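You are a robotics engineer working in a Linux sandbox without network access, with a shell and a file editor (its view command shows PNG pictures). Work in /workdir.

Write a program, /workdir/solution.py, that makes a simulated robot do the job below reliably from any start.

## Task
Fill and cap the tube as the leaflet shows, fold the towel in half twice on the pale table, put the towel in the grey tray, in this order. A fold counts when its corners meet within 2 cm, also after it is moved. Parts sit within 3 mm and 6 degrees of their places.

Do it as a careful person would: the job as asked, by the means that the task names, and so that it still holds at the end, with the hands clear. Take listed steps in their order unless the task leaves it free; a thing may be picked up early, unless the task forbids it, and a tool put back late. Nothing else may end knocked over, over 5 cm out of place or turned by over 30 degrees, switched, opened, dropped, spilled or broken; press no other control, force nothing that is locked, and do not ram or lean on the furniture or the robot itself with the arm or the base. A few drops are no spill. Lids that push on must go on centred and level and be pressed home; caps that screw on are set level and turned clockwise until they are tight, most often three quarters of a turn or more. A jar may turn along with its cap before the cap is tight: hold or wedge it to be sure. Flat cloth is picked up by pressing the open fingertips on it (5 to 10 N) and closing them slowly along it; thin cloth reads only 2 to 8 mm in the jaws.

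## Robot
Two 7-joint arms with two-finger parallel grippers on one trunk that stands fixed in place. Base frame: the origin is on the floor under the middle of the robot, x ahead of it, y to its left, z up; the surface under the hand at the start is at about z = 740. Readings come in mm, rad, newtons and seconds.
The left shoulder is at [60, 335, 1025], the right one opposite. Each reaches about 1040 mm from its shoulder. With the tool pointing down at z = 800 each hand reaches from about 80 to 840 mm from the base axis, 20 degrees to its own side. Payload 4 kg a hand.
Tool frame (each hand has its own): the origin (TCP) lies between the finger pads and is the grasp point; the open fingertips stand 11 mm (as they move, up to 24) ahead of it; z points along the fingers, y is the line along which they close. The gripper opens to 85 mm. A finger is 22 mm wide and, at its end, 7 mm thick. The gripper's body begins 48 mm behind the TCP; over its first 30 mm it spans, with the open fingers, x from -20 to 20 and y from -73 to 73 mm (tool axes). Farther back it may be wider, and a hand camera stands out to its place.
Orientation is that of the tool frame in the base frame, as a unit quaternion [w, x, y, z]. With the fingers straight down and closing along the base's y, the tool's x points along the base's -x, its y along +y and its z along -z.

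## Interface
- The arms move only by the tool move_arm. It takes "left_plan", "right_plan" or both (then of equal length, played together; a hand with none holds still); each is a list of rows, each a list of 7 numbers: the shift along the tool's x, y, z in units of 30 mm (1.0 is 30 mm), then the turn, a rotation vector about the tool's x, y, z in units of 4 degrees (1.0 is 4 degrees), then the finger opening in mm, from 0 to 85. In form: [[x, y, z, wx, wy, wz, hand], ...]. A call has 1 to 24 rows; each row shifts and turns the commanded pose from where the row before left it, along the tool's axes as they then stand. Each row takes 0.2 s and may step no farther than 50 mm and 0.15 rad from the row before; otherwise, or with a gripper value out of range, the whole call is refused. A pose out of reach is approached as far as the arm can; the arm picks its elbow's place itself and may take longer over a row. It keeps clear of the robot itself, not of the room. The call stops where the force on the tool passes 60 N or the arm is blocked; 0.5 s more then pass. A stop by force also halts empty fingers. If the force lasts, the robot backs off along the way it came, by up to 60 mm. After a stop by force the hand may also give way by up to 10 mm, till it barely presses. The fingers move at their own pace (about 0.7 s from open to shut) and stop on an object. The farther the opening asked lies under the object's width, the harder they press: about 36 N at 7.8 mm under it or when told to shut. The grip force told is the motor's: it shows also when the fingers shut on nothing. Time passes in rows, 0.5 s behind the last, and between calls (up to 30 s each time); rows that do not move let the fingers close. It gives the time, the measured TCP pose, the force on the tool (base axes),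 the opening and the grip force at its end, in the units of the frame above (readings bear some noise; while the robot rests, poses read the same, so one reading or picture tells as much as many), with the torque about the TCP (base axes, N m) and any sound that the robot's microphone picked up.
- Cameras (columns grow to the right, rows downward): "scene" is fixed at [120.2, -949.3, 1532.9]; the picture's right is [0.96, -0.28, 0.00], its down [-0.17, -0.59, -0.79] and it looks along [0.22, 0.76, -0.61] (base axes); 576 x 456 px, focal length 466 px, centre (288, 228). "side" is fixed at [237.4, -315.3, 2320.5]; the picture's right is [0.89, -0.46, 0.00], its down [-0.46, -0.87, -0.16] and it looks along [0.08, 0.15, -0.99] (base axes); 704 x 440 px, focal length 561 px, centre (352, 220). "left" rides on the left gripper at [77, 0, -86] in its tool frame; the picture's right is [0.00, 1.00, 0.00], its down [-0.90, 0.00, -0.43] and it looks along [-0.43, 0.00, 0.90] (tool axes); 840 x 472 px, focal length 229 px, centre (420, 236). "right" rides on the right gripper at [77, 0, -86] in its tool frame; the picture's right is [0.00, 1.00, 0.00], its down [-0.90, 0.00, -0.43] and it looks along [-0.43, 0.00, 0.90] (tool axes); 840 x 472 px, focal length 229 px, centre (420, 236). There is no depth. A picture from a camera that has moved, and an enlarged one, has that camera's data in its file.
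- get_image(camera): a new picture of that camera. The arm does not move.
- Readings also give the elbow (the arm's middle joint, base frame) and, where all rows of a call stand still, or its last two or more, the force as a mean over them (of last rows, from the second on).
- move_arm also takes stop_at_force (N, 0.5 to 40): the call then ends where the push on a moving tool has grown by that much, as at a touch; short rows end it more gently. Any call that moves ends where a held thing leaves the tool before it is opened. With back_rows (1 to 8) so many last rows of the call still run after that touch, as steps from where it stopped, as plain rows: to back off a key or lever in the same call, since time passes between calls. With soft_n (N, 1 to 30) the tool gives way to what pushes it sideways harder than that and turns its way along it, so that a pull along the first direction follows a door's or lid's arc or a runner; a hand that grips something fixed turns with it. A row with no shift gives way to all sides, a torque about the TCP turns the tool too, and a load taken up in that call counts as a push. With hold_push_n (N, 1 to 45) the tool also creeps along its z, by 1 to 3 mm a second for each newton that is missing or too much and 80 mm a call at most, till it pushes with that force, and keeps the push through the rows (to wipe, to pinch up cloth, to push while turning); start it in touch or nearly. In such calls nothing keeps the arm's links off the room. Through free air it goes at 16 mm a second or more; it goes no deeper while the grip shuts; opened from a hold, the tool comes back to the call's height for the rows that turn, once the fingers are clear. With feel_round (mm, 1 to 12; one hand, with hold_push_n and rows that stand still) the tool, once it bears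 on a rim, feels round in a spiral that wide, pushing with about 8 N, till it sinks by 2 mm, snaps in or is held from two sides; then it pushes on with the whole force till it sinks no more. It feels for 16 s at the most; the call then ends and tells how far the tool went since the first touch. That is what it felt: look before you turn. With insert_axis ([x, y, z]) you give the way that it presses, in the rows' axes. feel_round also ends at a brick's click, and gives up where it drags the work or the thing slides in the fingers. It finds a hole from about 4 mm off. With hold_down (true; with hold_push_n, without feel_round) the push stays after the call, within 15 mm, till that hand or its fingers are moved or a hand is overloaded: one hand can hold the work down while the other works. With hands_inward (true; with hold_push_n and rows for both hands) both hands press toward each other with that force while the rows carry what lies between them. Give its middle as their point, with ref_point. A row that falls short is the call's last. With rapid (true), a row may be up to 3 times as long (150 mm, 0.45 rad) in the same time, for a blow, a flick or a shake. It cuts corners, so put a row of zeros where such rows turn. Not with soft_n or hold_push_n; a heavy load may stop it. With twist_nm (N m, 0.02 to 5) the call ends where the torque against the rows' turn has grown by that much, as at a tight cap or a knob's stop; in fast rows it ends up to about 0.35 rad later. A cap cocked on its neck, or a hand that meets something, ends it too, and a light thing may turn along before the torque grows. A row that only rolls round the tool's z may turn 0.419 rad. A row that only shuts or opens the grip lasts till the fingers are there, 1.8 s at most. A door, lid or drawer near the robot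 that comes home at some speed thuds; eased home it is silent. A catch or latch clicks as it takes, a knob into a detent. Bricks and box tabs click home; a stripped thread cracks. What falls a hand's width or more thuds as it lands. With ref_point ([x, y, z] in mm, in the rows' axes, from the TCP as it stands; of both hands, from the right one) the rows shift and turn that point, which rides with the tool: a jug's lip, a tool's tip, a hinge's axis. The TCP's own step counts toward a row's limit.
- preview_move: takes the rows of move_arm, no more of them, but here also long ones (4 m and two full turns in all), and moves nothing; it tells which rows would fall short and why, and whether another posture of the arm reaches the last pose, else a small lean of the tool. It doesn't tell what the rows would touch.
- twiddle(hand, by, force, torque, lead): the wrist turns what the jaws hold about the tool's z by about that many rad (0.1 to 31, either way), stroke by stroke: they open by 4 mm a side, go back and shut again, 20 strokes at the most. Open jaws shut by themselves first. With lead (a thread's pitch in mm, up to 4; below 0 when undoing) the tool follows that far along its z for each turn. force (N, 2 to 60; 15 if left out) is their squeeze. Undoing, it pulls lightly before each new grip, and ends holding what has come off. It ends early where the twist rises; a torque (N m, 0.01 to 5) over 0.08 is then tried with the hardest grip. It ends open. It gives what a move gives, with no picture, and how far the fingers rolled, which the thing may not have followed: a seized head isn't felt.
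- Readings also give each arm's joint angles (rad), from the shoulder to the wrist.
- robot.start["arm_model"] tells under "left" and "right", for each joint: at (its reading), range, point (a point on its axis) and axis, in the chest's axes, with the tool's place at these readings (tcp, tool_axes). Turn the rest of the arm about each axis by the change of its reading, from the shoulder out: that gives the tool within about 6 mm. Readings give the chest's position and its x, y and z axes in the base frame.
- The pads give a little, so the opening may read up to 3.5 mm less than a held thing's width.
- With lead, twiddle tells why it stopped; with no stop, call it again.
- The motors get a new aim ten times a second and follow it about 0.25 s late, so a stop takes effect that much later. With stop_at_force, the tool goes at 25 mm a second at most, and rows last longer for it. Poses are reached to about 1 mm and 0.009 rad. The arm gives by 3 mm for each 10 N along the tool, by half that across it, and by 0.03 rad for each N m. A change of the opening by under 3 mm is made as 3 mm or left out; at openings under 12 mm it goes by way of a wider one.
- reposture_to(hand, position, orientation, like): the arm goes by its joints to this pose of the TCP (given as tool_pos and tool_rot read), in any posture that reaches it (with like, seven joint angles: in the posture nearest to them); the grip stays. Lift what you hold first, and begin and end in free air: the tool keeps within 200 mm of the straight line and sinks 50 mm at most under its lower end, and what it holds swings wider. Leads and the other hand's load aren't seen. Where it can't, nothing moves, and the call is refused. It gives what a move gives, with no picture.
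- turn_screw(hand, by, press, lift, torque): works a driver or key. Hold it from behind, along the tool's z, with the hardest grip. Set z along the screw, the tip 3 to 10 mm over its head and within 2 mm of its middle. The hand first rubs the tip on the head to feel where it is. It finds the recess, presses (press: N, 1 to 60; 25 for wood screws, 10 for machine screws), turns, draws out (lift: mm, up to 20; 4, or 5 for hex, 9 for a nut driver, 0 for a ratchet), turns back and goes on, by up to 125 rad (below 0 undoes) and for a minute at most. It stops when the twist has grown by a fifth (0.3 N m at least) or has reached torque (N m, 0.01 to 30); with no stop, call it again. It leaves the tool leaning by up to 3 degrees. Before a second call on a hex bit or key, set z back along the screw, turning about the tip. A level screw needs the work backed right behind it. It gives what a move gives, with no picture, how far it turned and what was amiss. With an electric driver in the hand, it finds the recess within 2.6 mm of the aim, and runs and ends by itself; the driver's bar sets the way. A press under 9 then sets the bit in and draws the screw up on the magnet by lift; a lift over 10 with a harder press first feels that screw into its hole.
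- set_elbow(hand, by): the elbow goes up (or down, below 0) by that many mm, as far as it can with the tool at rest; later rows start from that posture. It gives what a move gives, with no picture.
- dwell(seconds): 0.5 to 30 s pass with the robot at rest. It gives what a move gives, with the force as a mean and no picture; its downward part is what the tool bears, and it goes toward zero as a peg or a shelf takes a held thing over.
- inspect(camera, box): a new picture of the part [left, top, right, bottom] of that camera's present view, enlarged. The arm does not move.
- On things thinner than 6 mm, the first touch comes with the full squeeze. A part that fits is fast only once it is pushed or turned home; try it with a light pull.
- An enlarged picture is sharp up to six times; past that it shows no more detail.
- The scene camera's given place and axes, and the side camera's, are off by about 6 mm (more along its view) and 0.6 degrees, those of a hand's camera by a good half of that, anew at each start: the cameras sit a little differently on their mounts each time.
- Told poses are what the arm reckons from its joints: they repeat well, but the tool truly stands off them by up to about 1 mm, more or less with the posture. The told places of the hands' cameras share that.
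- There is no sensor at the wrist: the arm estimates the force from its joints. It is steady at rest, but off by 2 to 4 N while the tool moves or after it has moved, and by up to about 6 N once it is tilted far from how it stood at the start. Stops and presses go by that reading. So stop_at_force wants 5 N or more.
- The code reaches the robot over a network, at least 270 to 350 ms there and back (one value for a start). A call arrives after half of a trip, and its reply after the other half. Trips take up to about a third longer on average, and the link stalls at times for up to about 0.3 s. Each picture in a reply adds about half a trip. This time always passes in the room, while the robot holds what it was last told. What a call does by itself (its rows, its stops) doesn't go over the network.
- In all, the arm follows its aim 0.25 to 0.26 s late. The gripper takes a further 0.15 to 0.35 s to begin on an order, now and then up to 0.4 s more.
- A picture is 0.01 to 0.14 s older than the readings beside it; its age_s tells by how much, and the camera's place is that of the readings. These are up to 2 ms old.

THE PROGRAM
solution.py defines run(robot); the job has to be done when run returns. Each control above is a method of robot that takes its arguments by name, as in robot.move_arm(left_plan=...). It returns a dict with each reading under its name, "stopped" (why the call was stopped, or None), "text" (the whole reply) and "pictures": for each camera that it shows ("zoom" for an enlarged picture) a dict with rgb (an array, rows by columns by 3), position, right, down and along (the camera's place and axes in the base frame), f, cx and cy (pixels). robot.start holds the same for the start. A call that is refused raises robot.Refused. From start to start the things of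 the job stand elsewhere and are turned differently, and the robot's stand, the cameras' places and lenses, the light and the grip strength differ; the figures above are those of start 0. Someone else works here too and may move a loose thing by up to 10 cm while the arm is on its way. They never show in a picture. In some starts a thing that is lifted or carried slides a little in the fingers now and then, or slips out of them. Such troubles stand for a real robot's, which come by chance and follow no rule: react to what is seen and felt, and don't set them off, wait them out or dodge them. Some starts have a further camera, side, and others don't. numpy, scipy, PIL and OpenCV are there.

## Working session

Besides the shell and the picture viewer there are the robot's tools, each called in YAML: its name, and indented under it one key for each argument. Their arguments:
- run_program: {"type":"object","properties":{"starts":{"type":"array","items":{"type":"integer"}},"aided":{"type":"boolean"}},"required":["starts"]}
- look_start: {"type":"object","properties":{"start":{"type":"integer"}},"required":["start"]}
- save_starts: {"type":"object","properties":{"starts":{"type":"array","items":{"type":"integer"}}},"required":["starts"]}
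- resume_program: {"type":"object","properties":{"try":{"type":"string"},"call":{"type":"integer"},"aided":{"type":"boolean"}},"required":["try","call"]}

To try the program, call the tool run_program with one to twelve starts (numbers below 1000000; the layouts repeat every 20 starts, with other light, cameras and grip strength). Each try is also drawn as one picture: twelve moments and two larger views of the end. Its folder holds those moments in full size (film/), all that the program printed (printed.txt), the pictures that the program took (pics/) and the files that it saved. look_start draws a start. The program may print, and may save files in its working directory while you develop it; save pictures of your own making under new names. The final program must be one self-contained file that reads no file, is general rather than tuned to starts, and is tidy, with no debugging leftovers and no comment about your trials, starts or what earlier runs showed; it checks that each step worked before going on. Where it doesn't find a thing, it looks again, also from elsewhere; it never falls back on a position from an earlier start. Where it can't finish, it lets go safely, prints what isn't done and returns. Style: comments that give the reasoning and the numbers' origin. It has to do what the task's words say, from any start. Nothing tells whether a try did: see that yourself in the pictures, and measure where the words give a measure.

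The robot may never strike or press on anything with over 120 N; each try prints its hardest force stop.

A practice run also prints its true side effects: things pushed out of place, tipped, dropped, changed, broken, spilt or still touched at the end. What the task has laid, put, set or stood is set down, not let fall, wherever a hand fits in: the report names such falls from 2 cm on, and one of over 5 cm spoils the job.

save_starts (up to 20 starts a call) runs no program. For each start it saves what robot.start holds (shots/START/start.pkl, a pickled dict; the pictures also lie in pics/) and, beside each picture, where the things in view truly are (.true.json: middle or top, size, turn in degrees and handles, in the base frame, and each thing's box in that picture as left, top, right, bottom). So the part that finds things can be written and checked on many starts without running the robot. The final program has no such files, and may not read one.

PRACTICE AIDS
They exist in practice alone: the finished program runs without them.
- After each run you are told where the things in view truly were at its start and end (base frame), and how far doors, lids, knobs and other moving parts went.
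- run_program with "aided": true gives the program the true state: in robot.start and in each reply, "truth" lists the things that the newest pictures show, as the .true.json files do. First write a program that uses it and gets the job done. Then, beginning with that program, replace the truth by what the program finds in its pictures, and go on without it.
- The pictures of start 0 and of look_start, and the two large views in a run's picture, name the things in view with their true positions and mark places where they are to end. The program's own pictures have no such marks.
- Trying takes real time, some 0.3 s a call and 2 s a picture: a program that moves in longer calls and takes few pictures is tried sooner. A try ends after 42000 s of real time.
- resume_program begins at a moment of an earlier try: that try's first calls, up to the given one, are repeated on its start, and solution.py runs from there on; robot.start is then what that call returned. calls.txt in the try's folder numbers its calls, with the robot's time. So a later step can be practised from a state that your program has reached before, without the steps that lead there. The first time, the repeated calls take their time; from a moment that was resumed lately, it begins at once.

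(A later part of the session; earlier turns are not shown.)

```bash
cd /workdir && cat src/zdev.py dev/x19.py dev/x20.py dev/x22.py dev/lg.sh dev/build.sh; cat src/c_parts.py
```

```text
# ================= dev wrapper
import pickle, traceback, time
class Rec:
    def __init__(s, robot):
        s.r=robot; s.start=robot.start; s.log=[]; s.n=0; s.last=robot.start; s.truth=robot.start.get('truth',[]); s.Refused=robot.Refused; s.f=open('log.txt','w'); s.t0=time.time()
    def __getattr__(s,name):
        def call(**kw):
            r=getattr(s.r,name)(**kw); s.n+=1
            if 'time_s' in r: s.last=r
            s.truth=r.get('truth',s.truth)
            s.log.append((name,kw,{k:v for k,v in r.items() if k!='pictures'}))
            for cam,p in (r.get('pictures') or {}).items():
                nm='%03d_%s'%(s.n,cam if cam!='zoom' else kw['camera']+'z'); cv2.imwrite(nm+'.png',p['rgb'][...,::-1])
                pickle.dump(dict({k:v for k,v in p.items() if k!='rgb'},truth=s.truth,state={k:v for k,v in s.last.items() if k not in('pictures','truth','text')}),open(nm+'.pkl','wb'))
            extra=[l for l in r.get('text','').split('\n') if l and not l.startswith(('left_','right_','chest','time_s','left joints','right joints'))] if name in('move_arm','reposture_to','set_elbow') else []
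            if extra: print('   #%d'%s.n,' / '.join(e[:170] for e in extra),file=s.f,flush=True)
            return r
        return call
def fmt(a):
    if isinstance(a,Tip): return '<%d,%d a%d r%d/%d%s>'%(*a.p.round(),a.angle,*a.runs,' C' if a.clean else '')
    if isinstance(a,Part):
        nm,h={'Shuttle':('practice shuttle',42.5),'HeldShuttle':('practice shuttle',42.5),'Tube':('clear tube',89.5),'Cap':('pull cap',13.5)}[type(a).__name__]
        c=a.foot+h*a.axis; T=[t for t in REC.truth if t['name']==nm]; o='%s t%.1f'%(c.round(1),a.tilt)+(' seen%s'%a.shares.round(1) if hasattr(a,'shares') else '')
        if T:
            t=min(T,key=lambda t:length(c-t['centre'])); o+=' ERR %s t%d'%((c-t['centre']).round(1),t['tilt'])
        return o
    if isinstance(a,(np.ndarray,float)): return str(np.round(a,1))
    if isinstance(a,str) and 'time_s' in a: return ''
    return str(a)
def note(*a):
    try: _note(*a)
    except Exception as e: print('noteerr',repr(e),a,file=REC.f,flush=True)
def _note(*a):
    L=REC.last; o='#%d t%.0f '%(REC.n,L['time_s'])+' '.join(map(fmt,a))
    if a[0] in('inserted','end','touch','felt','hooked','drawn','levelled','push','eased','open','LOST','tube down','tube gripped'):
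        T=[t for t in REC.truth if t['name']=='clear tube']
        o+=' tcp%s F%s w%s'%(L['left_tool_pos'],L['left_force'],L['left_grip_width'])
        if T:
            c=np.array(T[0]['centre']); o+=' tube%s t%d'%(c.astype(int),T[0]['tilt'])
            o+=''.join(' %s%s t%d'%(t['name'][:2],(np.array(t['centre'])-[c[0],c[1],0]).astype(int),t['tilt']) for t in REC.truth if t['name'] in(('practice shuttle','pull cap') if a[0] in('inserted','end','LOST') else ('pull cap',)) and (a[0]=='LOST' or length((t['centre']-c)[:2])<30))
    if str(a[0])[0]=='@':
        T=[t for t in REC.truth if t['name']=='towel']
        if T: o+=' | '+' '.join('%d,%d,%d'%(c[0],c[1],c[2]-743) for c in T[0]['own_corners'])
        if T and a[0] in('@FOLD2','@TRAY'):
            c=np.array(T[0]['own_corners']); o+=' MAX %.0f'%max(length((p-q)[:2]) for p in c for q in c)
        if a[0] in('@pinched','@lifted','@down','@opened','@hanging','@SHORT'):
            o+=' | '+' '.join('%s %d,%d,%d w%.1f/%d'%(h[0],*(np.round(L[h+'_tool_pos'])-[0,0,767]),L[h+'_grip_width'],L[h+'_gripper_force']) for h in HANDS if h in [x for x in a if isinstance(x,str)] or a[0] in('@down','@hanging','@SHORT'))
    print(o,file=REC.f,flush=True)
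DEV=True
def run(robot):
    global REC
    REC=Rec(robot)
    try: job(REC)
    except Exception as e:
        print('EXC',repr(e)); traceback.print_exc(file=REC.f)
    finally: pickle.dump(REC.log,open('log.pkl','wb')); REC.f.flush()
def resumed(robot):
    t=robot.start['time_s']; st=STATES[min(STATES,key=lambda k:abs(k-t))]; REC.n=st['n']
    print('STATE',st,file=REC.f); print('resumed at',t,list(STATES),file=REC.f)
    arms=Arms(robot); arms.yaw=dict(st['yaw']); arms.opening=dict(st['opening']); arms.mount={h:np.array(v) for h,v in st['mount'].items()}
    def box(c,half,a): return Box(np.array(c)+np.array(half)*[[1,1],[1,-1],[-1,-1],[-1,1]]@np.array([toward(a),toward(a+90)]))
    class T: foot=np.array(st['tube'])
    j=TowelJob(arms,box(*st['board']),T); j.tray=box(*st['tray']); j.far,j.left=st['far'],st['left']; j.leaflet=np.array(st['leaflet'][0]),unit(st['leaflet'][1])
    note('lane',j.far,j.left)
    return j,st['stage']
def job(robot):
    global TURNS, MODE, ROUNDS
    g=int(robot.start['left_tool_pos'][0]*10)%4; h=int(robot.start['left_tool_pos'][2]*10)
    TURNS=[(-80,-90),(-170,-90),(-260,-270)]; ROUNDS=1
    MODE=dict(drop=14,mid=(45,60)[g//2],scoop=(0,15)[h%2])
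    note('MODE',MODE)
    arms=Arms(robot)
    arms.go("right", Pose([400, -400, 1080], -10))
    tj=TubeJob(arms); tj.survey(); tj.stand_tube()
    TowelJob(arms,tj.board,tj.tube).run()
def job(robot):
    global TURNS, MODE, ROUNDS
    TURNS=[(-80,-90),(-170,-90),(-260,-270)]; ROUNDS=1
    MODE=dict(drop=14,mid=45,scoop=0)
    j,stage=resumed(robot)
    if stage=='hem': j.take_hem(); stage='f1'
    if stage=='f1': j.first_fold(); stage='f2'
    if stage=='f2': j.second_fold(); stage='tray'
    j.put_in_tray()
def peek(j):
    c=np.mean([t for t in REC.truth if t['name']=='towel'][0]['own_corners'],axis=0)
    j.overlook(CLOTH,120)
    j.hover('right',c[:2]+[0,-20],850,-240)
    v=j.arms.look('right'); j.arms.enlarge('right',v,[c],50)
def job(robot):
    global TURNS, MODE, ROUNDS
    MODE=dict(drop=26,back=31,scoop=5,shift=11,open=50,bite=40,tilt=4,back2=43,drop2=32,near=1,open3=80,bite3=60,aside=-15,drop3=22,nudge=1)
    j,stage=resumed(robot)
    if stage=='rel':
        P=[j.arms.pose(h) for h in HANDS]; out=left_of(unit((P[0].p-P[1].p)[:2]))
        j.both([[p.but(by=at((96-b)*out-MODE['shift']*LEFT,h-70)) for p in P] for b,h in ((MODE['back']+22,MODE['drop']+10),(MODE['back'],MODE['drop']))],15)
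        note('@down'); j.let_go(HANDS,50); note('@FOLD1')
        for hand in HANDS: j.arms.look(hand)
        stage='f2'
    if stage=='f2': j.second_fold(); stage='tray'
    if stage=='tray': j.put_in_tray()
    if MODE.get('nudge'): nudge(j)
def nudge(j):
    C=lambda: np.array([t for t in REC.truth if t['name']=='towel'][0]['own_corners'])
    c=C(); x=c[:,0].max()+14; y=c[:,1].min()
    j.arms.opening['right']=0
    P=lambda d,h: tips_at((x,y-9+d),h,-180)
    j.go({'right':[P(-6,120),P(-6,40),P(-6,7)]},25)
    for d in (8,14,20,26):
        j.go({'right':[P(d,7)]},5); note('@TRAY','in',d)
        j.go({'right':[P(-4,7)]},10); note('@TRAY','out')
    j.go({'right':[P(-4,100)]},25)
    v=j.arms.look('right')
#!/bin/bash
# usage: lg.sh run from-regex starts...
r=$1; p=$2; shift 2
for s in "$@"; do echo "== $s"; sed -n "/$p/,\$p" runs/${r}_start$s/log.txt | grep -vE "^#[0-9]+ t[0-9]+ (tube|count|dz|search|room)|^  File|^    [a-z~^]|^     |^Trace|force on the tool changed" | cut -c1-${W:-200}; done
#!/bin/bash
cd /workdir; cat src/[a-g]_*.py src/zdev.py dev/res.py dev/$1.py > solution.py; python -m pyflakes solution.py 2>/dev/null | grep -v "imported but\|redefinition"; python -c "import solution"

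# ---------------------------------------------------------------- tube, shuttles and cap

BOARD = TABLE + 8  # the top of the board that the parts stand on
PARTS_LOW, PARTS_HIGH = np.array([150, -120]), np.array([800, 640])  # where parts are looked for


class Part:
    """A round thing, given by the middle of its foot and its axis. Parts that stand half off
    the board lean by up to 15 degrees. Sizes were measured in enlarged pictures."""

    def __init__(self, foot, axis=UP):
        self.foot, self.axis, self.seen = np.array(foot, float), unit(axis), 0.0

    @property
    def top(self):
        return self.foot + self.HEIGHT * self.axis

    @property
    def tilt(self):
        return angle_between(self.axis, UP)

    def outline(self, view, margin=0):
        """The pixels that the part covers in a picture."""
        rings = [Ring(view, None, centre, self.axis, radius + margin).points
                 for centre, radius in ((self.foot, self.RADIUS), (self.top, self.TOP_RADIUS))]
        hull = cv2.convexHull(np.int32(np.clip(view.pixels(np.vstack(rings)), -3000, 3000)))
        return cv2.fillConvexPoly(np.zeros(view.rgb.shape[:2], np.uint8), hull, 1) > 0

    def fitted(self, views, height_spread=4.0, tilt_spread=8.0):
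        """This part, shifted and tilted till its rings lie on the edges in the views."""
        def part(figures):
            return type(self)(self.foot + figures[:3], turn([*figures[3:], 0]) @ self.axis)

        from_above = [angle_between(view.eye - self.top, self.axis) < 8 for view in views]
        figures, shares = fit_rings(
            lambda f: [ring for view, whole in zip(views, from_above)
                       for ring in part(f).rings(view, 180 if whole else 100)],
            np.zeros(5), [10, 10, height_spread, tilt_spread, tilt_spread])
        result = part(figures)
        result.shares = shares.reshape(len(views), -1).mean(axis=0)
        result.seen = result.shares.min()
        return result


class Shuttle(Part):
    HEIGHT, RADIUS, TOP_RADIUS = 71.8, 31.7, 12.6  # the top is the middle of the cork's dome

    def rings(self, view, arc):
        return [Ring(view, "yellow", self.foot, self.axis, self.RADIUS, view.eye - self.foot, arc),
                Ring(view, "blue", self.top, view.eye - self.top, self.TOP_RADIUS, self.axis, arc)]


class HeldShuttle(Shuttle):
    """Between the pads the cork is hidden and dark; the lower edge of its band still shows."""

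    def rings(self, view, arc):
        side = view.eye - self.foot
        return [Ring(view, "yellow", self.foot, self.axis, self.RADIUS, side, arc),
                Ring(view, "green", self.foot + 58.8 * self.axis, self.axis, 13.3, side, 55)]


class Tube(Part):
    HEIGHT, RADIUS, TOP_RADIUS = 179.0, 37.5, 37.5

    def rings(self, view, arc):
        side = view.eye - self.foot
        return [Ring(view, "clear", self.top, self.axis, self.RADIUS, side, arc),
                Ring(view, "clear", self.foot + 2 * self.axis, self.axis, self.RADIUS, side, arc)]


class Cap(Part):
    HEIGHT, RADIUS, TOP_RADIUS = 9.0, 41.0, 41.0  # of the disc; the handle on it is 10 mm thick and ends at 27 mm

    def rings(self, view, arc):
        side = view.eye - self.foot
        off_axis = length(np.cross(side, self.axis))
        # The outline is the upper edge, but for the stretch where the camera sees the side.
        wall = np.degrees(np.arccos(self.RADIUS / max(off_axis, self.RADIUS + 0.1)))
        return [Ring(view, "blue", self.top, self.axis, self.RADIUS, -side, 180 - wall),
                Ring(view, "blue", self.foot if wall > 10 else self.top, self.axis, self.RADIUS, side, max(wall, 10))]

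    def bar_heading(self, view):
        """The way that the handle runs: most of the shading near the middle changes across it."""
        low = np.round(self.top[:2]) - 22
        patch = view.plan(view.logs[..., 2], self.top[2] + 14, low, low + 45)
        gx, gy = np.nan_to_num(np.gradient(cv2.GaussianBlur(patch, (0, 0), 0.8)))
        middle = np.hypot(*np.ogrid[-22:23, -22:23]) < 14
        return np.degrees(np.angle(((gx + 1j * gy)[middle] ** 2).sum())) / 2 + 90


def votes(view, channel, z, radius, faint):
    return ring_votes(view.plan(getattr(view, channel), z, PARTS_LOW, PARTS_HIGH), radius, faint)


def best_near(response, spot, radius, least=0):
    """The highest cell of a map of the parts' area within radius of a spot."""
    x, y = np.ogrid[PARTS_LOW[0]:PARTS_HIGH[0], PARTS_LOW[1]:PARTS_HIGH[1]]
    distance = np.hypot(x - spot[0], y - spot[1])
    near = np.where((least <= distance) & (distance <= radius), response, -np.inf)
    return PARTS_LOW + np.unravel_index(near.argmax(), near.shape)


def find_shuttles(view):
    """Yellow discs at the height of the board, each with a cork above it."""
    skirts = votes(view, "yellow", BOARD, Shuttle.RADIUS, 0.08)
    corks = votes(view, "blue", BOARD + Shuttle.HEIGHT, Shuttle.TOP_RADIUS, 0.03)
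    found = []
    for cell in np.argwhere((skirts == ndimage.maximum_filter(skirts, 61)) & (skirts > 0.4)):
        foot = at(PARTS_LOW + cell, BOARD)
        found.append(Shuttle(foot, at(best_near(corks, foot, 22) - foot[:2], Shuttle.HEIGHT)))
    return found


def find_fallen(view, known, board):
    """Shuttles that lie on their sides: yellow that no known part accounts for, with a cork
    about 50 mm from its middle."""
    yellow, cork_like = view.is_yellow.copy(), view.blue.copy()
    for part in known:
        yellow[part.outline(view, 5)] = False
        if isinstance(part, Shuttle):
            cork_like[part.outline(view, 3)] = np.nan
    skirts = view.plan(np.float32(yellow), TABLE + 30, PARTS_LOW, PARTS_HIGH, 0) > 0.5
    skirts = ndimage.binary_opening(ndimage.binary_closing(skirts, iterations=4), iterations=4)
    corks = ring_votes(view.plan(cork_like, TABLE + 16, PARTS_LOW, PARTS_HIGH), Shuttle.TOP_RADIUS, 0.03)
    found = []
    for cells in patches(skirts, PARTS_LOW):
        middle = cells.mean(axis=0)
        cork = best_near(corks, middle, 70, 35)
        if len(cells) > 900 and corks[tuple(cork - PARTS_LOW)] > 0.35:
            under_cork, under_skirt = (BOARD if board.distance(p) < 0 else TABLE for p in (cork, middle + (middle - cork) / 2))
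            top = view.on_level(view.pixels(at(cork, TABLE + 16)), under_cork + Shuttle.TOP_RADIUS)
            way = unit((top - view.on_level(view.pixels(at(middle, TABLE + 30)), under_skirt + 27))[:2])
            foot = at(top[:2] - 69.3 * way, under_skirt + 30.6)  # on the skirt's edge and the cork
            found.append(Shuttle(foot, top - foot))
    return found


def is_cap(view):
    """The cells of the map that lie well inside a patch of the cap's strong blue."""
    blue = np.minimum(view.blue - np.median(view.blue) - 0.4, view.logs[..., 2] - view.logs[..., 1] - 0.05)
    return ndimage.uniform_filter((view.plan(blue, BOARD + Cap.HEIGHT, PARTS_LOW, PARTS_HIGH, 0) > 0) * 1.0, 41) > 0.8


def find_cap(view):
    """The large blue disc at the height of the board, or None."""
    disc = votes(view, "blue", BOARD + Cap.HEIGHT, Cap.RADIUS, 0.1) * is_cap(view)
    return Cap(at(best_near(disc, PARTS_LOW, np.inf), BOARD)) if disc.max() > 0.35 else None


def find_tube(views):
    """Clear plastic greys the wood behind it, most along the rim and at the floor. Returns the
    likeliest tube and its score: things that are no tube reach 0.7 at the most."""
    scores = []
    for view in views:
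        feet = votes(view, "blue", BOARD + 2, Tube.RADIUS - 1, 0.03)
        feet[is_cap(view)] = 0
        rims = line_votes(view.plan(view.blue, BOARD + Tube.HEIGHT - 2, PARTS_LOW, PARTS_HIGH), Tube.RADIUS - 1.2, 0.015)
        # The floor lies under the rim, or up to 40 mm aside if the tube leans.
        scores.append((rims + np.maximum(ndimage.maximum_filter(feet, 9), ndimage.maximum_filter(feet, 81) - 0.1) / 2, feet))
    score, feet = max(scores, key=lambda pair: pair[0].max())
    rim = best_near(score, PARTS_LOW, np.inf)
    foot = best_near(feet, rim, 45)
    foot = foot if feet[tuple(foot - PARTS_LOW)] > 0.4 else rim
    return Tube(at(foot, BOARD), at(rim - foot, Tube.HEIGHT)), score.max()


def camera_mount(sightings):
    """How a hand's camera truly sits: the correction that makes views taken with the wrist
    turned different ways agree. Each sighting is a view and a thing's marks as it shows them."""
    if not sightings:
        return np.zeros(6)
    firsts = np.array([points[0] for _, points in sightings])
    same = np.linalg.norm(firsts[:, None] - firsts, axis=2) < 30
    marks = [(view, view.pixels(points), points[:, 2:]) for view, points in sightings]
    spread = np.array([3, 3, 5, 0.4, 0.4, 0.4])  # the stated error of a hand's camera

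    def misfit(mount):
        for view, _ in sightings:
            view.remount(mount)
        spots = np.array([view.on_level(pixels, z)[:, :2].ravel() for view, pixels, z in marks])
        means = same @ spots / same.sum(axis=1)[:, None]
        return np.concatenate([(spots - means).ravel() / 0.7, mount / spread])

    mount = least_squares(misfit, np.zeros(6), loss="soft_l1").x
    misfit(mount)
    return mount


class Box:
    """A rectangle on the table, its first side the long one."""

    def __init__(self, points):
        centre, size, angle = cv2.minAreaRect(np.float32(points))
        along = toward(angle if size[0] > size[1] else angle + 90)
        along = along if along[0] > 0 else -along
        self.centre, self.half = np.array(centre), np.array([max(size), min(size)]) / 2
        self.axes = np.array([along, [-along[1], along[0]]])

    @property
    def corners(self):
        return self.centre + self.half * [[1, 1], [1, -1], [-1, -1], [-1, 1]] @ self.axes

    def distance(self, points):
        """From the outline; below 0 inside."""
        out = abs((np.asarray(points)[..., :2] - self.centre) @ self.axes.T) - self.half
        return np.linalg.norm(np.maximum(out, 0), axis=-1) + np.minimum(out.max(axis=-1), 0)


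def patches(mask, low):
    """The cells of each connected patch of a map, the largest patch first."""
    labels, count = ndimage.label(mask)
    sizes = np.bincount(labels.ravel())[1:]
    return [np.argwhere(labels == i + 1) + low for i in np.argsort(-sizes)[:6]]


def find_board(view):
    """Wood that is browner than the pale table, in a patch of about 310 by 190 mm, or None."""
    red, green, blue = np.moveaxis(view.plan(view.logs, BOARD, PARTS_LOW, PARTS_HIGH), -1, 0)
    warmth = red - green - np.nanmedian(red - green)
    brown = (warmth > 0.09) & (warmth < 0.45) & (green - blue > 0.15)
    brown = ndimage.binary_closing(ndimage.binary_opening(brown, iterations=2), iterations=3)
    boxes = (Box(cells) for cells in patches(brown, PARTS_LOW))
    return next((box for box in boxes if abs(box.half - [155, 95]).max() < 15), None)
```

```bash
cd /workdir && cat src/e_tube.py
```

```text
# ---------------------------------------------------------------- filling and capping the tube

CAMERA = np.array([77.0, 0, -86])  # in the tool's axes
NEST = 26.5  # how much higher each shuttle sits than the one under it
FLOOR = 3.5  # the thickness of the tube's floor


class TubeJob:
    """The left hand's part of the work."""

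    def __init__(self, arms):
        self.arms, self.board, self.tube = arms, None, None
        self.shuttles, self.cap = [], None  # as last seen standing or lying about
        self.count = 0  # of the shuttles in the tube
        self.height_known = False

    # -- looking

    def hover(self, spot, z, yaw, lean=(0, 0)):
        """Takes the camera over a spot, with the TCP at height z, and looks."""
        pose = Pose(at(spot, z), yaw, lean)
        pose = pose.but(by=-(pose.axes @ CAMERA)[:2])
        while strain("left", pose) > 0.5 and pose.p[0] < 450:
            pose = pose.but(by=(10, 0))
        here = self.arms.pose("left")
        self.arms.go("left", [here.but(z=max(here.p[2], min(z, 985))), pose])
        self.arms.raise_elbow("left")
        return self.arms.look("left")

    def lookouts(self):
        """Places over and around the board to look from, each with the wrist's yaw."""
        return [(self.board.centre + np.array(offset) @ self.board.axes, yaw) for offset, yaw in
                (((-10, 0), 10), ((60, -70), 100), ((100, -20), 190), ((150, 90), 200), ((0, 110), 240), ((30, -160), 120))]

    def survey(self):
        """Looks with the wrist turned three ways, which also shows how the camera sits."""
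        self.board = find_board(self.arms.look("left")) or find_board(self.hover((400, 230), 1120, 10))
        if self.board is None:
            raise Failed("the board with the tube was not found")
        views = [self.hover(spot, 1020, yaw) for spot, yaw in self.lookouts()[:3]]
        shuttles = [(view, shuttle.fitted([view], 0.1)) for view in views for shuttle in find_shuttles(view)]
        self.arms.mount["left"] = camera_mount([(view, np.array([s.foot, s.top])) for view, s in shuttles if s.seen > 0.6])
        note('mount', self.arms.mount["left"])
        self.board = next(filter(None, map(find_board, views[::-1])), self.board)
        self.tube = find_tube(views)[0]
        self.locate_tube(190)
        views[2].remount(self.arms.mount["left"])
        self.shuttles, self.cap = self.standing(views[2]), find_cap(views[2])

    def standing(self, view):
        found = [s.fitted([view]) for s in find_shuttles(view) if length((s.foot - self.tube.foot)[:2]) > 55]
        return [s for s in found if s.shares[0] > 0.3 and s.tilt < 30]

    def loose_shuttles(self, view):
        """From afar a standing shuttle may pass for a fallen one, so those are asked for last."""
        return self.standing(view) or find_fallen(view, [self.tube], self.board)

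    def measure_shuttle(self, view, expected):
        """The shuttle at or near the expected one, from close by; None if there is none."""
        def off(shuttle):
            return length((shuttle.foot + shuttle.top - expected.foot - expected.top)[:2]) / 2

        standing = self.standing(view)
        for guess in sorted((s for s in standing if off(s) < 130), key=off):
            if off(guess) > 40 and expected.tilt > 45:
                break
            shuttle = guess.fitted([self.arms.enlarge("left", view, [guess.foot, guess.top], 45)], 1.5)
            note('shuttle', shuttle)
            if shuttle.seen > 0.5:
                return shuttle
            standing.remove(guess)
        fallen = [s for s in find_fallen(view, standing + [self.tube], self.board) if off(s) < 130]
        note('fallen', *fallen)
        return min(fallen, key=off, default=None)

    def look_for(self, find):
        """Goes from one lookout to the next till find(view) gives something."""
        lookouts = self.lookouts()
        for spot, yaw in lookouts[2:] + lookouts[1::-1]:
            found = find(self.hover(spot, 1020, yaw))
            if found:
                return found
        return None

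    def measure_tube(self, view, guess):
        """Measures the tube near a guess and counts what is in it. False unless the rim shows."""
        close = self.arms.enlarge("left", view, [guess.top, guess.foot], 55)
        tube = guess.fitted([close]) if guess.tilt > 5 else guess
        if tube.tilt < 5:
            # Upright, it stands on the board as long as its middle is over it.
            ground = BOARD if self.board.distance(tube.top) < 0 else TABLE
            tube = Tube(at(tube.top, ground)).fitted([close], 1.5 if self.height_known else 8, 0.01)
            if not self.height_known and tube.shares[0] > 0.6:
                # The rim's size tells the camera's height, which turning the wrist hardly shows.
                self.arms.mount["left"][:3] += (ground - tube.foot[2]) * UP @ close.axes
                self.height_known = True
                note('dz', ground - tube.foot[2])
            tube.foot[2] = ground
        note('tube', tube)
        if tube.shares[0] < 0.45:
            return False
        self.tube = tube
        # The top shuttle looks a tenth larger with each one under it.
        tops = [Shuttle(self.seat(n), tube.axis).fitted([close], 1.5, 3).shares for n in range(4)]
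        scores = [1.7] + [2 * skirt + cork for skirt, cork in tops]
        self.count = int(np.argmax(scores))
        note('count', self.count, np.array(scores))
        return True

    def seat(self, under):
        """Where the foot of a shuttle sits in the tube, with so many under it."""
        return self.tube.foot + (FLOOR + NEST * under) * self.tube.axis

    def locate_tube(self, yaw, lean=(0, 0), z=1000):
        """Measures the tube from right above, where its rim shows best. If it is not where it
        was, goes where the picture suggests, then round about."""
        last = self.tube.top[:2]
        for spot in [last] + [last + 80 * toward(a) for a in (180, 90, 270, 0)]:
            view = self.hover(spot, z, yaw, lean)
            if spot is last and self.measure_tube(view, self.tube):
                return
            guess, score = find_tube([view])
            note('search', guess, score)
            if score > 0.62:
                view = self.hover(guess.top, z, yaw, lean)
                guess, score = find_tube([view])
                if score > 0.62 and self.measure_tube(view, guess):
                    return
        raise Failed("the tube was not found")

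    # -- taking

    def clearance(self, pose, taking):
        """Between the hand and the parts, each taken for a cylinder, but for the one at `taking`."""
        def from_part(part):
            points = pose.to_base(HAND_SHAPE) - part.foot
            along = points @ part.axis
            beside = np.linalg.norm(points - along[:, None] * part.axis, axis=1) - part.RADIUS
            return np.max([beside, along - part.HEIGHT - (0 if part is self.tube else 15), -along], axis=0).min()

        parts = [self.tube] + [p for p in self.shuttles + [self.cap] if p and length(p.top - taking) > 35]
        return min(map(from_part, parts))

    def easiest(self, poses):
        """The best of these poses to take something by, and its cost."""
        def cost(pose):
            return (strain("left", pose) + strain("left", pose.but(by=(0, 0, 100))) + length(pose.lean) / 15
                    + max(0, 15 - self.clearance(pose, pose.p)) / 2 + abs(pose.yaw - 150) / 60)

        return min(poses, key=cost)

    def from_above(self, point, axis, yaws, leans):
        """The hand leans only about its closing line, so that the pads stay flat on the thing
        and do not twist it."""
        return self.easiest([Pose.of(point, swing(UP, axis) @ Pose(point, yaw).axes @ turn([0, lean, 0]), yaw)
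                             for yaw in yaws for lean in leans])

    def over(self, grasp, opening, lowest=0):
        """Brings the open hand 75 mm above a grasp, by way of the height that clears the tube."""
        self.arms.opening["left"] = opening
        here = self.arms.pose("left")
        high = self.tube.top[2] + 50
        if length((here.p - grasp.p)[:2]) > 25 or abs(here.yaw - grasp.yaw) > 10:
            self.arms.go("left", [here.but(z=max(high, here.p[2])), grasp.but(z=high)])
            self.arms.raise_elbow("left")
        self.arms.go("left", grasp.but(z=max(grasp.p[2] + 75, lowest)))
        return self.arms.look("left")

    def across_cork(self, shuttle, yaw, lean=0):
        """The grasp of a fallen shuttle, the fingers leaning toward its skirt. Their tips pass
        the middle of the cork by 7 mm, or as far as the ground lets them."""
        pose = Pose(shuttle.top - 2 * shuttle.axis, yaw, -lean * unit(shuttle.axis[:2]))
        past = min(8, (Shuttle.TOP_RADIUS - 1.5 - 11 * np.sin(np.radians(lean))) / np.cos(np.radians(lean)))
        return pose.but(by=(past - finger_reach(25)) * pose.axes[:, 2])

    def shuttle_grasp(self, shuttle, yaws):
        if shuttle.tilt < 45:
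            # With the TCP about level with the cork's crown, the pads lie on its straight side.
            # The last shuttle is held higher, so that the hand can bring it down to its seat.
            point = shuttle.top + (14 if self.count == 3 else 10) * shuttle.axis
            return self.from_above(point, shuttle.axis, yaws, np.arange(-25, 26, 5))
        yaw = heading(shuttle.axis) % 180
        return self.easiest([self.across_cork(shuttle, y) for y in (yaw, yaw + 180) if 5 < y < 300 and min(abs(y - np.array(yaws))) < 45])

    def approach(self, shuttle):
        """Looks at a shuttle from above its grasp till it is found where it was expected.
        Returns the shuttle and the grasp, or None twice."""
        for _ in range(4):
            grasp = self.shuttle_grasp(shuttle, np.arange(15, 271, 15))
            expected, shuttle = shuttle, self.measure_shuttle(self.over(grasp, 55, 890), shuttle)
            if shuttle is None:
                break
            if length(shuttle.top - expected.top) < 15 and angle_between(shuttle.axis, expected.axis) < 20:
                return shuttle, self.shuttle_grasp(shuttle, [grasp.yaw])
        return None, None

    def take_cork(self, shuttle, grasp):
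        """Returns the shuttle in the tool's axes; raises Dropped if it isn't between the pads."""
        note('grasp', grasp.p, grasp.yaw, grasp.lean, self.clearance(grasp, shuttle.top), strain('left', grasp))
        self.arms.opening["left"] = 55 if shuttle.tilt < 45 else 45
        self.arms.go("left", grasp.but(by=(0, 0, 35)), 25)
        self.arms.move({"left": grasp}, 10, stop_at_force=10)
        if self.arms.pose("left").p[2] < grasp.p[2] + 4:
            self.arms.fingers(["left"], [17])
        if not 20.5 < self.arms.width("left") < 29:
            raise Dropped()
        grasp = self.arms.pose("left")
        return HeldShuttle(grasp.to_tool(shuttle.foot), shuttle.axis @ grasp.axes)

    def set_down(self, pose, opening):
        """Lowers what is held to a pose, or till it touches, lets go and rises."""
        self.arms.go("left", pose.but(by=(0, 0, 15)), 25)
        self.arms.move({"left": pose}, 4, stop_at_force=6)
        self.arms.fingers(["left"], [opening])
        self.arms.go("left", self.arms.pose("left").but(by=(0, 0, 70)), 20)

    def righting(self, foot, way):
        """For a shuttle that lies with its skirt toward the heading `way`: the grasp, and the
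        pose that stands it on foot. The hand has to swing by the 105 degrees that the shuttle
        lies from upright. Turning the wrist round in between keeps it on the robot's right of
        the shuttle both times, away from the wall."""
        lying = Shuttle(at(foot[:2] + 35 * toward(way), foot[2] + 30.6), at(-69.3 * toward(way), -18))
        grasp = self.across_cork(lying, way + 180, 40)
        stand = Pose(foot, way, 65 * toward(way))
        return lying, grasp, stand.but(by=-stand.axes @ grasp.to_tool(lying.foot))

    def stand_shuttle(self, shuttle, grasp):
        """Lays a fallen shuttle where there is room for a leaning hand, and stands it up there."""
        if self.clearance(grasp, shuttle.top) < 5 and length((shuttle.top - self.tube.foot)[:2]) < 160:
            self.move_tube(self.free_spot(self.tube.foot, Tube.RADIUS, shuttle))
            return

        def room(place):
            lying, *poses = self.righting(*place)
            crowd = [length((p.foot - place[0])[:2]) - 110 for p in self.shuttles + [self.cap, self.tube] if p]
            return min(30, *crowd, *(self.clearance(pose, shuttle.top) - 20 * strain("left", pose) for pose in poses)) - abs(place[1] - 80) / 10

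        spots = [at(self.board.centre + np.array([a, b]) @ self.board.axes, BOARD) for a in range(-90, 91, 20) for b in (-40, 0, 40)]
        foot, way = max(((spot, way) for spot in spots for way in (50, 65, 80, 95, 110)), key=room)
        lying = self.righting(foot, way)[0]
        note('righting', foot, way, room((foot, way)))
        held = self.take_cork(shuttle, grasp)
        down = self.across_cork(lying, way if held.foot[0] < 0 else way + 180)
        high = self.tube.top[2] + 70
        self.arms.go("left", [grasp.but(z=high), down.but(z=high)], 35)
        self.set_down(down.but(by=(0, 0, 2)), 45)
        shuttle = self.measure_shuttle(self.over(self.across_cork(lying, way + 180), 55, 890), lying)
        if shuttle is None or angle_between(shuttle.axis, lying.axis) > 25 or length(shuttle.top - lying.top) > 25:
            return
        grasp = self.across_cork(shuttle, heading(shuttle.axis) % 360, 40)
        self.arms.go("left", grasp.but(z=890))
        held = self.take_cork(shuttle, grasp)
        stand = self.righting(foot, way)[2]
        self.arms.go("left", [grasp.but(z=890), grasp.but(z=high, lean=(0, 0)), stand.but(z=high + 40, lean=(0, 0)), stand.but(z=high)], 35)
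        self.set_down(self.placing(held, foot + 2 * UP), 45)
        note('stood')
        self.arms.go("left", [stand.but(z=high), stand.but(z=high + 40, lean=(0, 0))])

    def in_hand(self, held, least=0):
        """Measures a held part anew, as things may slide in the fingers; a change under `least`
        is taken for an error. Returns the part and the enlarged picture."""
        pose, view = self.arms.pose("left"), self.arms.look("left")
        part = type(held)(pose.to_base(held.foot), pose.axes @ held.axis)
        close = self.arms.enlarge("left", view, [part.foot, part.top], 55)
        tries = (type(held)(part.foot - slid * UP, part.axis).fitted([close]) for slid in (0, 8))
        part = max(tries, key=lambda p: p.shares.sum())
        note('inhand', part)
        if self.arms.width("left") < self.arms.opening["left"] + 3:
            raise Dropped()
        if part.shares[0] > 0.3 and length(pose.to_tool(part.foot) - held.foot) > least:
            held = type(held)(pose.to_tool(part.foot), part.axis @ pose.axes)
        return held, close

    def placing(self, held, foot, axis=UP):
        """The pose, nearest to the present one, that has the held part's foot and axis there."""
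        here = self.arms.pose("left")
        axes = swing(here.axes @ held.axis, axis) @ here.axes
        return Pose.of(foot - axes @ held.foot, axes, here.yaw)

    def carry_to_tube(self, held, gap):
        """Carries a part to `gap` above the rim. Returns it as it is then held."""
        here = self.arms.pose("left")
        upright = self.placing(held, at(here.to_base(held.foot), self.tube.top[2] + 35))
        # The way bends away from the shoulder once the part is above the shuttles.
        out = upright.but(p=[max(upright.p[0], min(380, self.tube.top[0] - 130))])
        self.arms.go("left", [here.but(by=(0, 0, 20)), upright.but(z=max(upright.p[2] - 90, here.p[2] + 20)), out], 35)
        for _ in range(3):
            self.locate_tube(upright.yaw, upright.lean, upright.p[2])
            held = self.in_hand(held)[0]
            self.arms.settle("left", self.placing(held, self.tube.top + 25 * self.tube.axis, self.tube.axis))
            self.arms.settle("left", self.placing(held, self.tube.top + gap * self.tube.axis, self.tube.axis))
            # Part and rim side by side in one picture share the camera's errors. The rim
            # behind the cap's edge pulls that 3 mm aside.
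            held, close = self.in_hand(held, 5 if isinstance(held, Cap) else 0)
            tube = self.tube.fitted([close], 1, 0.01)
            note('rim', tube)
            if tube.shares[0] > 0.2:
                self.tube = tube if tube.shares[0] > 0.6 else self.tube
                return held
        raise Failed("the tube was not found under the hand")

    def insert_shuttle(self, held):
        """Lowers the shuttle on the tube's axis till it sits on the others, or as deep as the
        hand fits: its knuckles meet the rim when the TCP is 13 mm under it."""
        axis = self.tube.axis
        pose = self.placing(held, self.seat(self.count), axis)
        pose = pose.but(by=axis * max(0, (self.tube.top - pose.p) @ axis - 10))
        self.arms.go("left", pose.but(by=axis * ((self.arms.pose("left").p - pose.p) @ axis)))
        self.arms.go("left", pose.but(by=12 * axis), 20)
        self.arms.settle("left", pose)
        note('release', pose.p, self.arms.pose("left").p)
        self.arms.fingers(["left"], [32])
        if self.arms.width("left") < 30.5 or length((pose.p - self.tube.top)[:2]) > 5:
            # Off the axis, the open fingers may wedge in the mouth and take the tube along.
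            pose = pose.but(p=self.tube.top[:2], by=3 * UP)
            self.arms.go("left", pose, 4)
        self.arms.go("left", pose.but(by=60 * axis), 25)

    def fill(self):
        for _ in range(12):
            if not self.shuttles:
                self.locate_tube(np.clip(self.arms.yaw["left"], 100, 200))
                if self.count == 4:
                    return
                self.shuttles = self.look_for(self.loose_shuttles)
                if not self.shuttles:
                    break
            # The standing ones go first, which makes room for the fallen.
            shuttle = min(self.shuttles, key=lambda s: (s.tilt > 45, length(s.foot - self.tube.foot)))
            self.shuttles.remove(shuttle)
            try:
                shuttle, grasp = self.approach(shuttle)
                if shuttle and shuttle.tilt < 45:
                    held = self.take_cork(shuttle, grasp)
                    self.insert_shuttle(self.carry_to_tube(held, 6))
                    self.count += 1
                    note('inserted', self.count)
                    continue
                if shuttle:
                    self.stand_shuttle(shuttle, grasp)
            except Dropped:
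                note('LOST', self.arms.now['stopped'])
                self.withdraw()
            self.shuttles = []
        raise Failed("not all four shuttles are in the tube")

    def withdraw(self, opening=55):
        self.arms.fingers(["left"], [opening])
        here = self.arms.pose("left")
        self.arms.go("left", [here.but(z=max(here.p[2], 1000)), here.but(z=max(here.p[2], 1000), lean=(0, 0))])

    def free_spot(self, near, radius, shunned=None):
        """The nearest place where a round thing stands level and clear of the other parts."""
        spots = near[:2] + np.mgrid[-200:201:4, -200:201:4].reshape(2, -1).T
        edge = self.board.distance(spots)
        cost = np.linalg.norm(spots - near[:2], axis=1) + 200 * (edge > 0) + 3 * np.maximum(0, 420 - spots[:, 0])
        cost[abs(edge) < radius + 6] = np.inf
        for other in self.shuttles + [self.cap, shunned]:
            if other:
                gap = 75 if other is shunned else 25
                cost += 9 * np.maximum(0, radius + other.RADIUS + gap - np.linalg.norm(spots - (other.foot + other.top)[:2] / 2, axis=1))
        return at(spots[cost.argmin()], BOARD if edge[cost.argmin()] < 0 else TABLE)

    def move_tube(self, spot):
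        """Takes the tube by its rim and stands it on a spot."""
        self.arms.opening["left"] = 85
        self.locate_tube(150)
        tube = self.tube
        # The pads close along any lean, so they set the tube straight in the hand.
        yaw = (heading(tube.axis) - 90 - 100) % 180 + 100 if tube.tilt > 5 else 150
        grasp = Pose.of(tube.top - 12 * tube.axis, swing(UP, tube.axis) @ Pose(tube.top, yaw).axes, yaw)
        self.arms.settle("left", grasp.but(by=45 * tube.axis))
        if self.arms.move({"left": grasp}, 10, stop_at_force=6) and self.arms.fingers(["left"], [72]) and self.arms.width("left") > 73:
            note('tube gripped')
            grasp = self.arms.pose("left")
            held = Tube(grasp.to_tool(tube.foot), tube.axis @ grasp.axes)
            lift = 20 if length(spot - tube.foot) < 80 else 95  # a long way leads over the shuttles
            self.arms.move({"left": [grasp.but(by=(0, 0, lift)), self.placing(held, spot + lift * UP)]}, 15)
            self.tube = Tube(spot)
            self.set_down(self.placing(held, spot - 3 * UP), 85)
        else:
            self.withdraw(85)
        self.locate_tube(yaw)

    def stand_tube(self):
        """A tube that leans off the board's edge could not take the cap's push."""
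        for _ in range(3):
            if self.tube.tilt < 5:
                return
            self.move_tube(self.free_spot(self.tube.foot, Tube.RADIUS))
        raise Failed("the tube does not stand upright")

    def take_cap(self):
        """Takes the cap by its handle; returns it in the tool's axes, or None."""
        view = self.hover(self.cap.foot + [40, 0, 0], 980, 150)
        for _ in range(4):
            cap = self.cap = find_cap(view)
            if cap is None:
                return None
            close = self.arms.enlarge("left", view, [cap.foot], 55)
            edge = self.board.distance(cap.foot)
            # It can only lean where it overhangs the board's edge.
            cap = cap.fitted([close], 2) if -5 < edge < Cap.RADIUS else Cap(at(cap.foot, BOARD if edge < 0 else TABLE)).fitted([close], 1, 0.01)
            bar = cap.bar_heading(close)
            note('cap', cap, bar, edge)
            # The fingertips come to 3 mm above the disc.
            grasp = self.from_above(cap.top + 28 * cap.axis, cap.axis, [y for y in (bar - 180, bar, bar + 180) if 10 < y < 290], [-10, 0, 10])
            if length(self.arms.pose("left").p - grasp.p) < 85:
                break
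            view = self.over(grasp, 40)
        else:
            return None
        note('grasp', grasp.p, grasp.yaw, grasp.lean, self.clearance(grasp, grasp.p), strain('left', grasp))
        self.arms.go("left", grasp.but(by=(0, 0, 25)), 20)
        self.arms.move({"left": grasp}, 10, stop_at_force=10)
        self.arms.fingers(["left"], [0])
        grasp = self.arms.pose("left")
        return Cap(grasp.to_tool(cap.foot), cap.axis @ grasp.axes) if 6 < self.arms.width("left") < 14 else None

    def hook_cap(self, held):
        """Set down flat, the cap jams on the rim unless it is true to a millimetre. So one edge
        goes down outside the rim first, is drawn in against it, and the rest swings level."""
        rim = self.tube.top
        level = self.placing(held, rim)
        side = unit(level.axes[:, 1] * [1, 1, 0])
        hook = rim + Tube.RADIUS * side

        def tilted(angle, out, up):
            tilt = turn(angle * np.cross(UP, side))
            return Pose.of(hook + tilt @ (level.p - hook) + out * side + up * UP, tilt @ level.axes, level.yaw)

        self.arms.settle("left", tilted(7, 4, 5))
        self.arms.go("left", [tilted(7, 4, -3), tilted(7, -1.5, -3.5), tilted(3.5, -1.5, -3.5), tilted(0, -1, -3.5), tilted(0, 0, -4)], 2)
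        note('levelled')

    def press_cap(self, held, forces):
        """Pushes harder and harder till the cap clicks; more would only drag the tube about.
        Returns whether it clicked, and how far its edge then was under the rim."""
        for force in forces:
            self.arms.fingers(["left"], [0] * 4, hold_push_n=force)
            sunk = self.tube.top[2] - self.arms.pose("left").to_base(held.foot)[2]
            clicked = "snap" in self.arms.now["text"]
            note('push', force, clicked, sunk)
            if clicked or not -3 < sunk < 18:
                break
        self.arms.fingers(["left"], [0] * 4, hold_push_n=2)
        note('eased')
        return clicked, sunk

    def put_cap_on(self):
        for _ in range(5):
            self.cap = self.cap or self.look_for(find_cap)
            if self.cap is None:
                break
            try:
                held = self.take_cap()
                if held and self.seat_cap(held):
                    return
            except Dropped:
                pass
            note('LOST', self.arms.now['stopped'])
            self.withdraw()
            self.cap = None
        raise Failed("the cap is not on the tube")

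    def seat_cap(self, held):
        for _ in range(3):
            held = self.carry_to_tube(held, 25)
            self.hook_cap(held)
            clicked, sunk = self.press_cap(held, (10, 18, 26))
            if not clicked and -3 < sunk < 18:
                # If it is cocked in the mouth, it levels itself when the fingers let go.
                self.arms.fingers(["left"], [25])
                self.arms.fingers(["left"], [0])
                clicked, sunk = self.press_cap(held, (10, 18, 26, 35, 45))
            if clicked:
                self.arms.fingers(["left"], [30])
                note('open')
                self.arms.go("left", self.arms.pose("left").but(by=(0, 0, 60)), 20)
                return True
            self.arms.go("left", self.placing(held, at(self.arms.pose("left").to_base(held.foot), self.tube.top[2] + 30)), 10)
        raise Failed("the cap did not click home")

    def run(self):
        self.survey()
        self.stand_tube()
        self.fill()
        self.stand_tube()
        self.put_cap_on()
        self.hover(self.tube.top, 1030, self.arms.yaw['left'])
        note('end')
```

```bash
cd /workdir && ls runs/ | tr '\n' ' ' | cut -c1-3000; echo; W=200 dev/lg.sh 019 'lane' 0 2 3 7 14 | head -150
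```

```text
007_start0 007_start1 007_start3 007_start4 007_start6 007_start7 007_start8 007_start9 008_start0 009_start0 009_start1 009_start14 009_start16 009_start2 009_start4 010_start0 010_start1 010_start10 010_start14 010_start16 010_start2 010_start4 010_start7 012_start1 012_start12 012_start16 012_start18 012_start19 012_start2 012_start7 012_start8 013_start0 013_start1 013_start13 013_start16 013_start18 013_start5 013_start8 014_start0 014_start1 014_start10 014_start16 014_start18 014_start2 014_start3 014_start4 014_start5 014_start7 014_start9 015_start0 015_start14 015_start17 015_start2 015_start4 015_start7 015_start8 016_start0 016_start14 016_start2 016_start4 016_start7 016_start8 017_start0 017_start12 017_start2 017_start4 017_start7 017_start8 018_start0 018_start1 018_start14 018_start17 018_start18 018_start2 018_start3 018_start6 018_start7 018_start8 019_start0 019_start1 019_start14 019_start2 019_start3 019_start7 020_start0 021_start0 022_start0 022_start2 022_start4 023_start0 024_start0 025_start0 026_start0 027_start0 028_start0 029_start0 030_start0 031_start0 

== 0
#21 t43 lane 555 75.9 [ 647. -110.] [1. 0.]
   #24 right hand out of reach, approached as far as the arm can: row 1
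#27 t53 tip <442,-260 a56 r130/104>
#29 t64 @pinched right | 247,-118,0 323,-68,0 306,-38,31 434,-253,26 | r 424,-244,-3 w3.6
#37 t82 tip <410,-38 a93 r103/95 C>
#39 t90 @pinched left | 333,-210,0 400,-99,12 432,-260,64 388,-367,282 | l 410,-63,1 w10.8
#42 t97 @diagonal 390.0 | 523,59,157 537,56,328 670,-245,153 544,-317,357
#47 t107 @flaps -80 <518,-253 a90 r389/270 C> <417,59 a100 r151/63 C> | 421,59,3 267,61,9 520,-252,0 302,-316,70
#57 t137 @pinched left right | 424,60,4 270,61,5 504,-252,0 281,-346,0 | l 430,-71,0 w4.8 r 500,-243,0 w4.0
#60 t145 @long 186.6 | 363,10,87 475,-15,229 416,-211,417 410,-218,173
#68 t168 @sheet <324,-223 a89 r298/206 C> <593,-208 a92 r189/278 C> | 297,47,0 396,-15,0 594,-207,0 322,-223,0
   #70 left hand out of reach, approached as far as the arm can: row 11 (row 11: the arm would meet the other arm; short by 43.0 mm and 0.017 rad)
#70 t176 @SHORT None | 297,47,0 396,-15,0 594,-207,0 322,-223,0 | l 346,-165,277 w44.8 r 577,-197,93 w44.8
#70 t176 @AMISS a pose was out of reach | 297,47,0 396,-15,0 594,-207,0 322,-223,0
== 2
#21 t45 lane 550.0 35.6 [ 643. -110.] [ 1.  -0.3]
#26 t54 tip <510,-269 a53 r95/107>
#28 t65 @pinched right | 302,-143,0 372,-91,1 358,-54,26 501,-263,26 | r 490,-256,-3 w4.4
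#36 t85 tip <382,-77 a100 r145/25>
#38 t97 @pinched left | 391,-251,0 384,-78,12 401,-283,60 383,-406,281 | l 378,-104,1 w6.8
#41 t106 @diagonal 349.9 | 544,3,107 545,71,338 660,-269,145 540,-318,358
#46 t117 @flaps -80 <523,-271 a90 r387/187 C> <442,1 a133 r150/8> | 446,-1,2 304,104,31 522,-273,0 299,-315,69
#56 t146 @pinched left right | 446,-1,2 309,110,20 505,-270,0 276,-344,0 | l 437,-88,0 w4.4 r 501,-263,0 w4.0
#59 t154 @long 186.0 | 352,-71,87 494,34,233 412,-248,416 413,-253,172
   #64 left hand out of reach, approached as far as the arm can: row 5 (row 5: joint 6 at its end (1 is at the shoulder); short by 13.0 mm and 0.0 rad)
#64 t168 @SHORT None | 255,-67,0 422,43,8 581,-241,0 331,-248,0 | l 536,-51,260 w39.6 r 540,-242,89 w39.6
#64 t168 @AMISS a pose was out of reach | 255,-67,0 422,43,8 581,-241,0 331,-248,0
== 3
#21 t43 lane 555 1.4 [ 738. -110.] [ 1.  -0.1]
#26 t52 tip <536,-234 a51 r100/120>
#28 t67 @pinched right | 365,-63,0 446,-25,1 437,15,27 527,-218,28 | r 524,-213,-2 w3.8
#36 t85 tip <413,-182 a107 r8/94>
#38 t92 @pinched left | 298,-215,0 432,-174,0 399,-373,37 385,-433,284 | l 420,-209,4 w0.0
   #39 stopped in row 2 (left hand): the held thing left the tool; the commanded pose is now the measured one
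#41 t95 tip <434,-178 a97 r8/104>
#43 t97 tip <434,-178 a98 r8/102>
#45 t103 @pinched left | 331,-189,0 471,-173,0 400,-365,38 385,-433,284 | l 440,-204,4 w0.0
#48 t106 tip None
#48 t106 @AMISS a tip of the towel could not be taken | 325,-196,0 471,-172,0 402,-370,38 385,-433,284
== 7
#23 t49 lane 555 90.7 [ 704. -110.] [ 1. -0.]
#28 t58 tip <626,-213 a73 r63/96 C>
#30 t65 @pinched right | 382,-133,0 436,-62,0 434,-35,16 620,-212,9 | r 605,-202,-3 w4.4
#38 t86 tip <428,-48 a90 r74/83 C>
#40 t95 @pinched left | 399,-188,0 410,-64,1 303,-221,75 388,-357,265 | l 409,-66,-1 w4.4
#43 t103 @diagonal 370.9 | 515,63,118 544,101,329 466,-90,240 543,-291,341
#48 t114 @flaps -80 <432,68 a110 r86/8> | 436,69,2 274,168,0 281,-81,18 296,-291,53
#56 t139 tip <456,-49 a79 r8/119>
#58 t146 @pinched left | 338,-123,0 378,-101,0 490,-275,62 365,-342,265 | l 439,-69,-3 w7.6
#61 t153 @diagonal 370.9 | 514,104,260 536,77,281 627,-195,130 544,-289,340
#66 t164 @flaps -170 <499,-199 a89 r465/198 C> | 249,108,1 301,77,6 500,-199,0 296,-289,56
#76 t191 @pinched left right | 249,108,1 302,77,6 487,-204,0 264,-287,0 | l 386,-29,0 w4.4 r 479,-192,0 w4.4
#79 t199 @long 186.2 | 375,81,83 403,-22,225 416,-202,417 418,-209,175
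#87 t222 @sheet <334,-209 a91 r232/417 C> <585,-191 a69 r168/8> | 299,101,0 408,-16,2 589,-192,0 331,-212,0
#87 t222 @AMISS the short hem did not come to lie open | 299,101,0 408,-16,2 589,-192,0 331,-212,0
== 14
#38 t67 lane 507.9 60.5 [ 592. -110.] [1.  0.2]
#43 t76 tip <598,-256 a68 r75/105>
#45 t83 @pinched right | 391,-133,0 465,-79,0 458,-61,41 591,-239,3 | r 572,-233,2 w7.3
#53 t102 tip <396,-47 a78 r128/8>
#55 t109 @pinched left | 326,-217,2 381,-89,0 397,-273,70 337,-387,252 | l 387,-71,-3 w2.0
#58 t117 @diagonal 383.5 | 495,35,160 497,50,331 588,-244,147 493,-331,328
#63 t128 @flaps -80 <433,-254 a89 r162/127 C> | 327,32,0 247,64,13 434,-254,1 239,-332,43
#71 t151 tip <463,-127 a90 r78/249 C>
#73 t162 @pinched left | 294,-151,0 415,-213,0 408,-363,55 321,-368,253 | l 446,-146,-3 w5.9
#76 t170 @diagonal 383.5 | 482,59,215 512,39,285 585,-258,141 494,-331,326
#81 t180 @flaps -170 <437,-272 a90 r457/160 C> | 267,67,0 250,53,5 438,-272,0 238,-332,45
#91 t208 @pinched left right | 267,67,0 250,53,5 425,-276,0 234,-337,45 | l 350,-90,1 w4.4 r 418,-264,0 w4.0
#94 t215 @long 187.5 | 324,9,82 431,-24,227 369,-231,417 368,-236,175
   #102 right hand out of reach, approached as far as the arm can: row 1
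#103 t238 @sheet <295,-241 a89 r152/331 C> <526,-230 a88 r181/70 C> | 256,29,2 370,-13,1 527,-228,0 296,-239,1
#103 t238 @AMISS the short hem did not come to lie open | 256,29,2 370,-13,1 527,-228,0 296,-239,1
```

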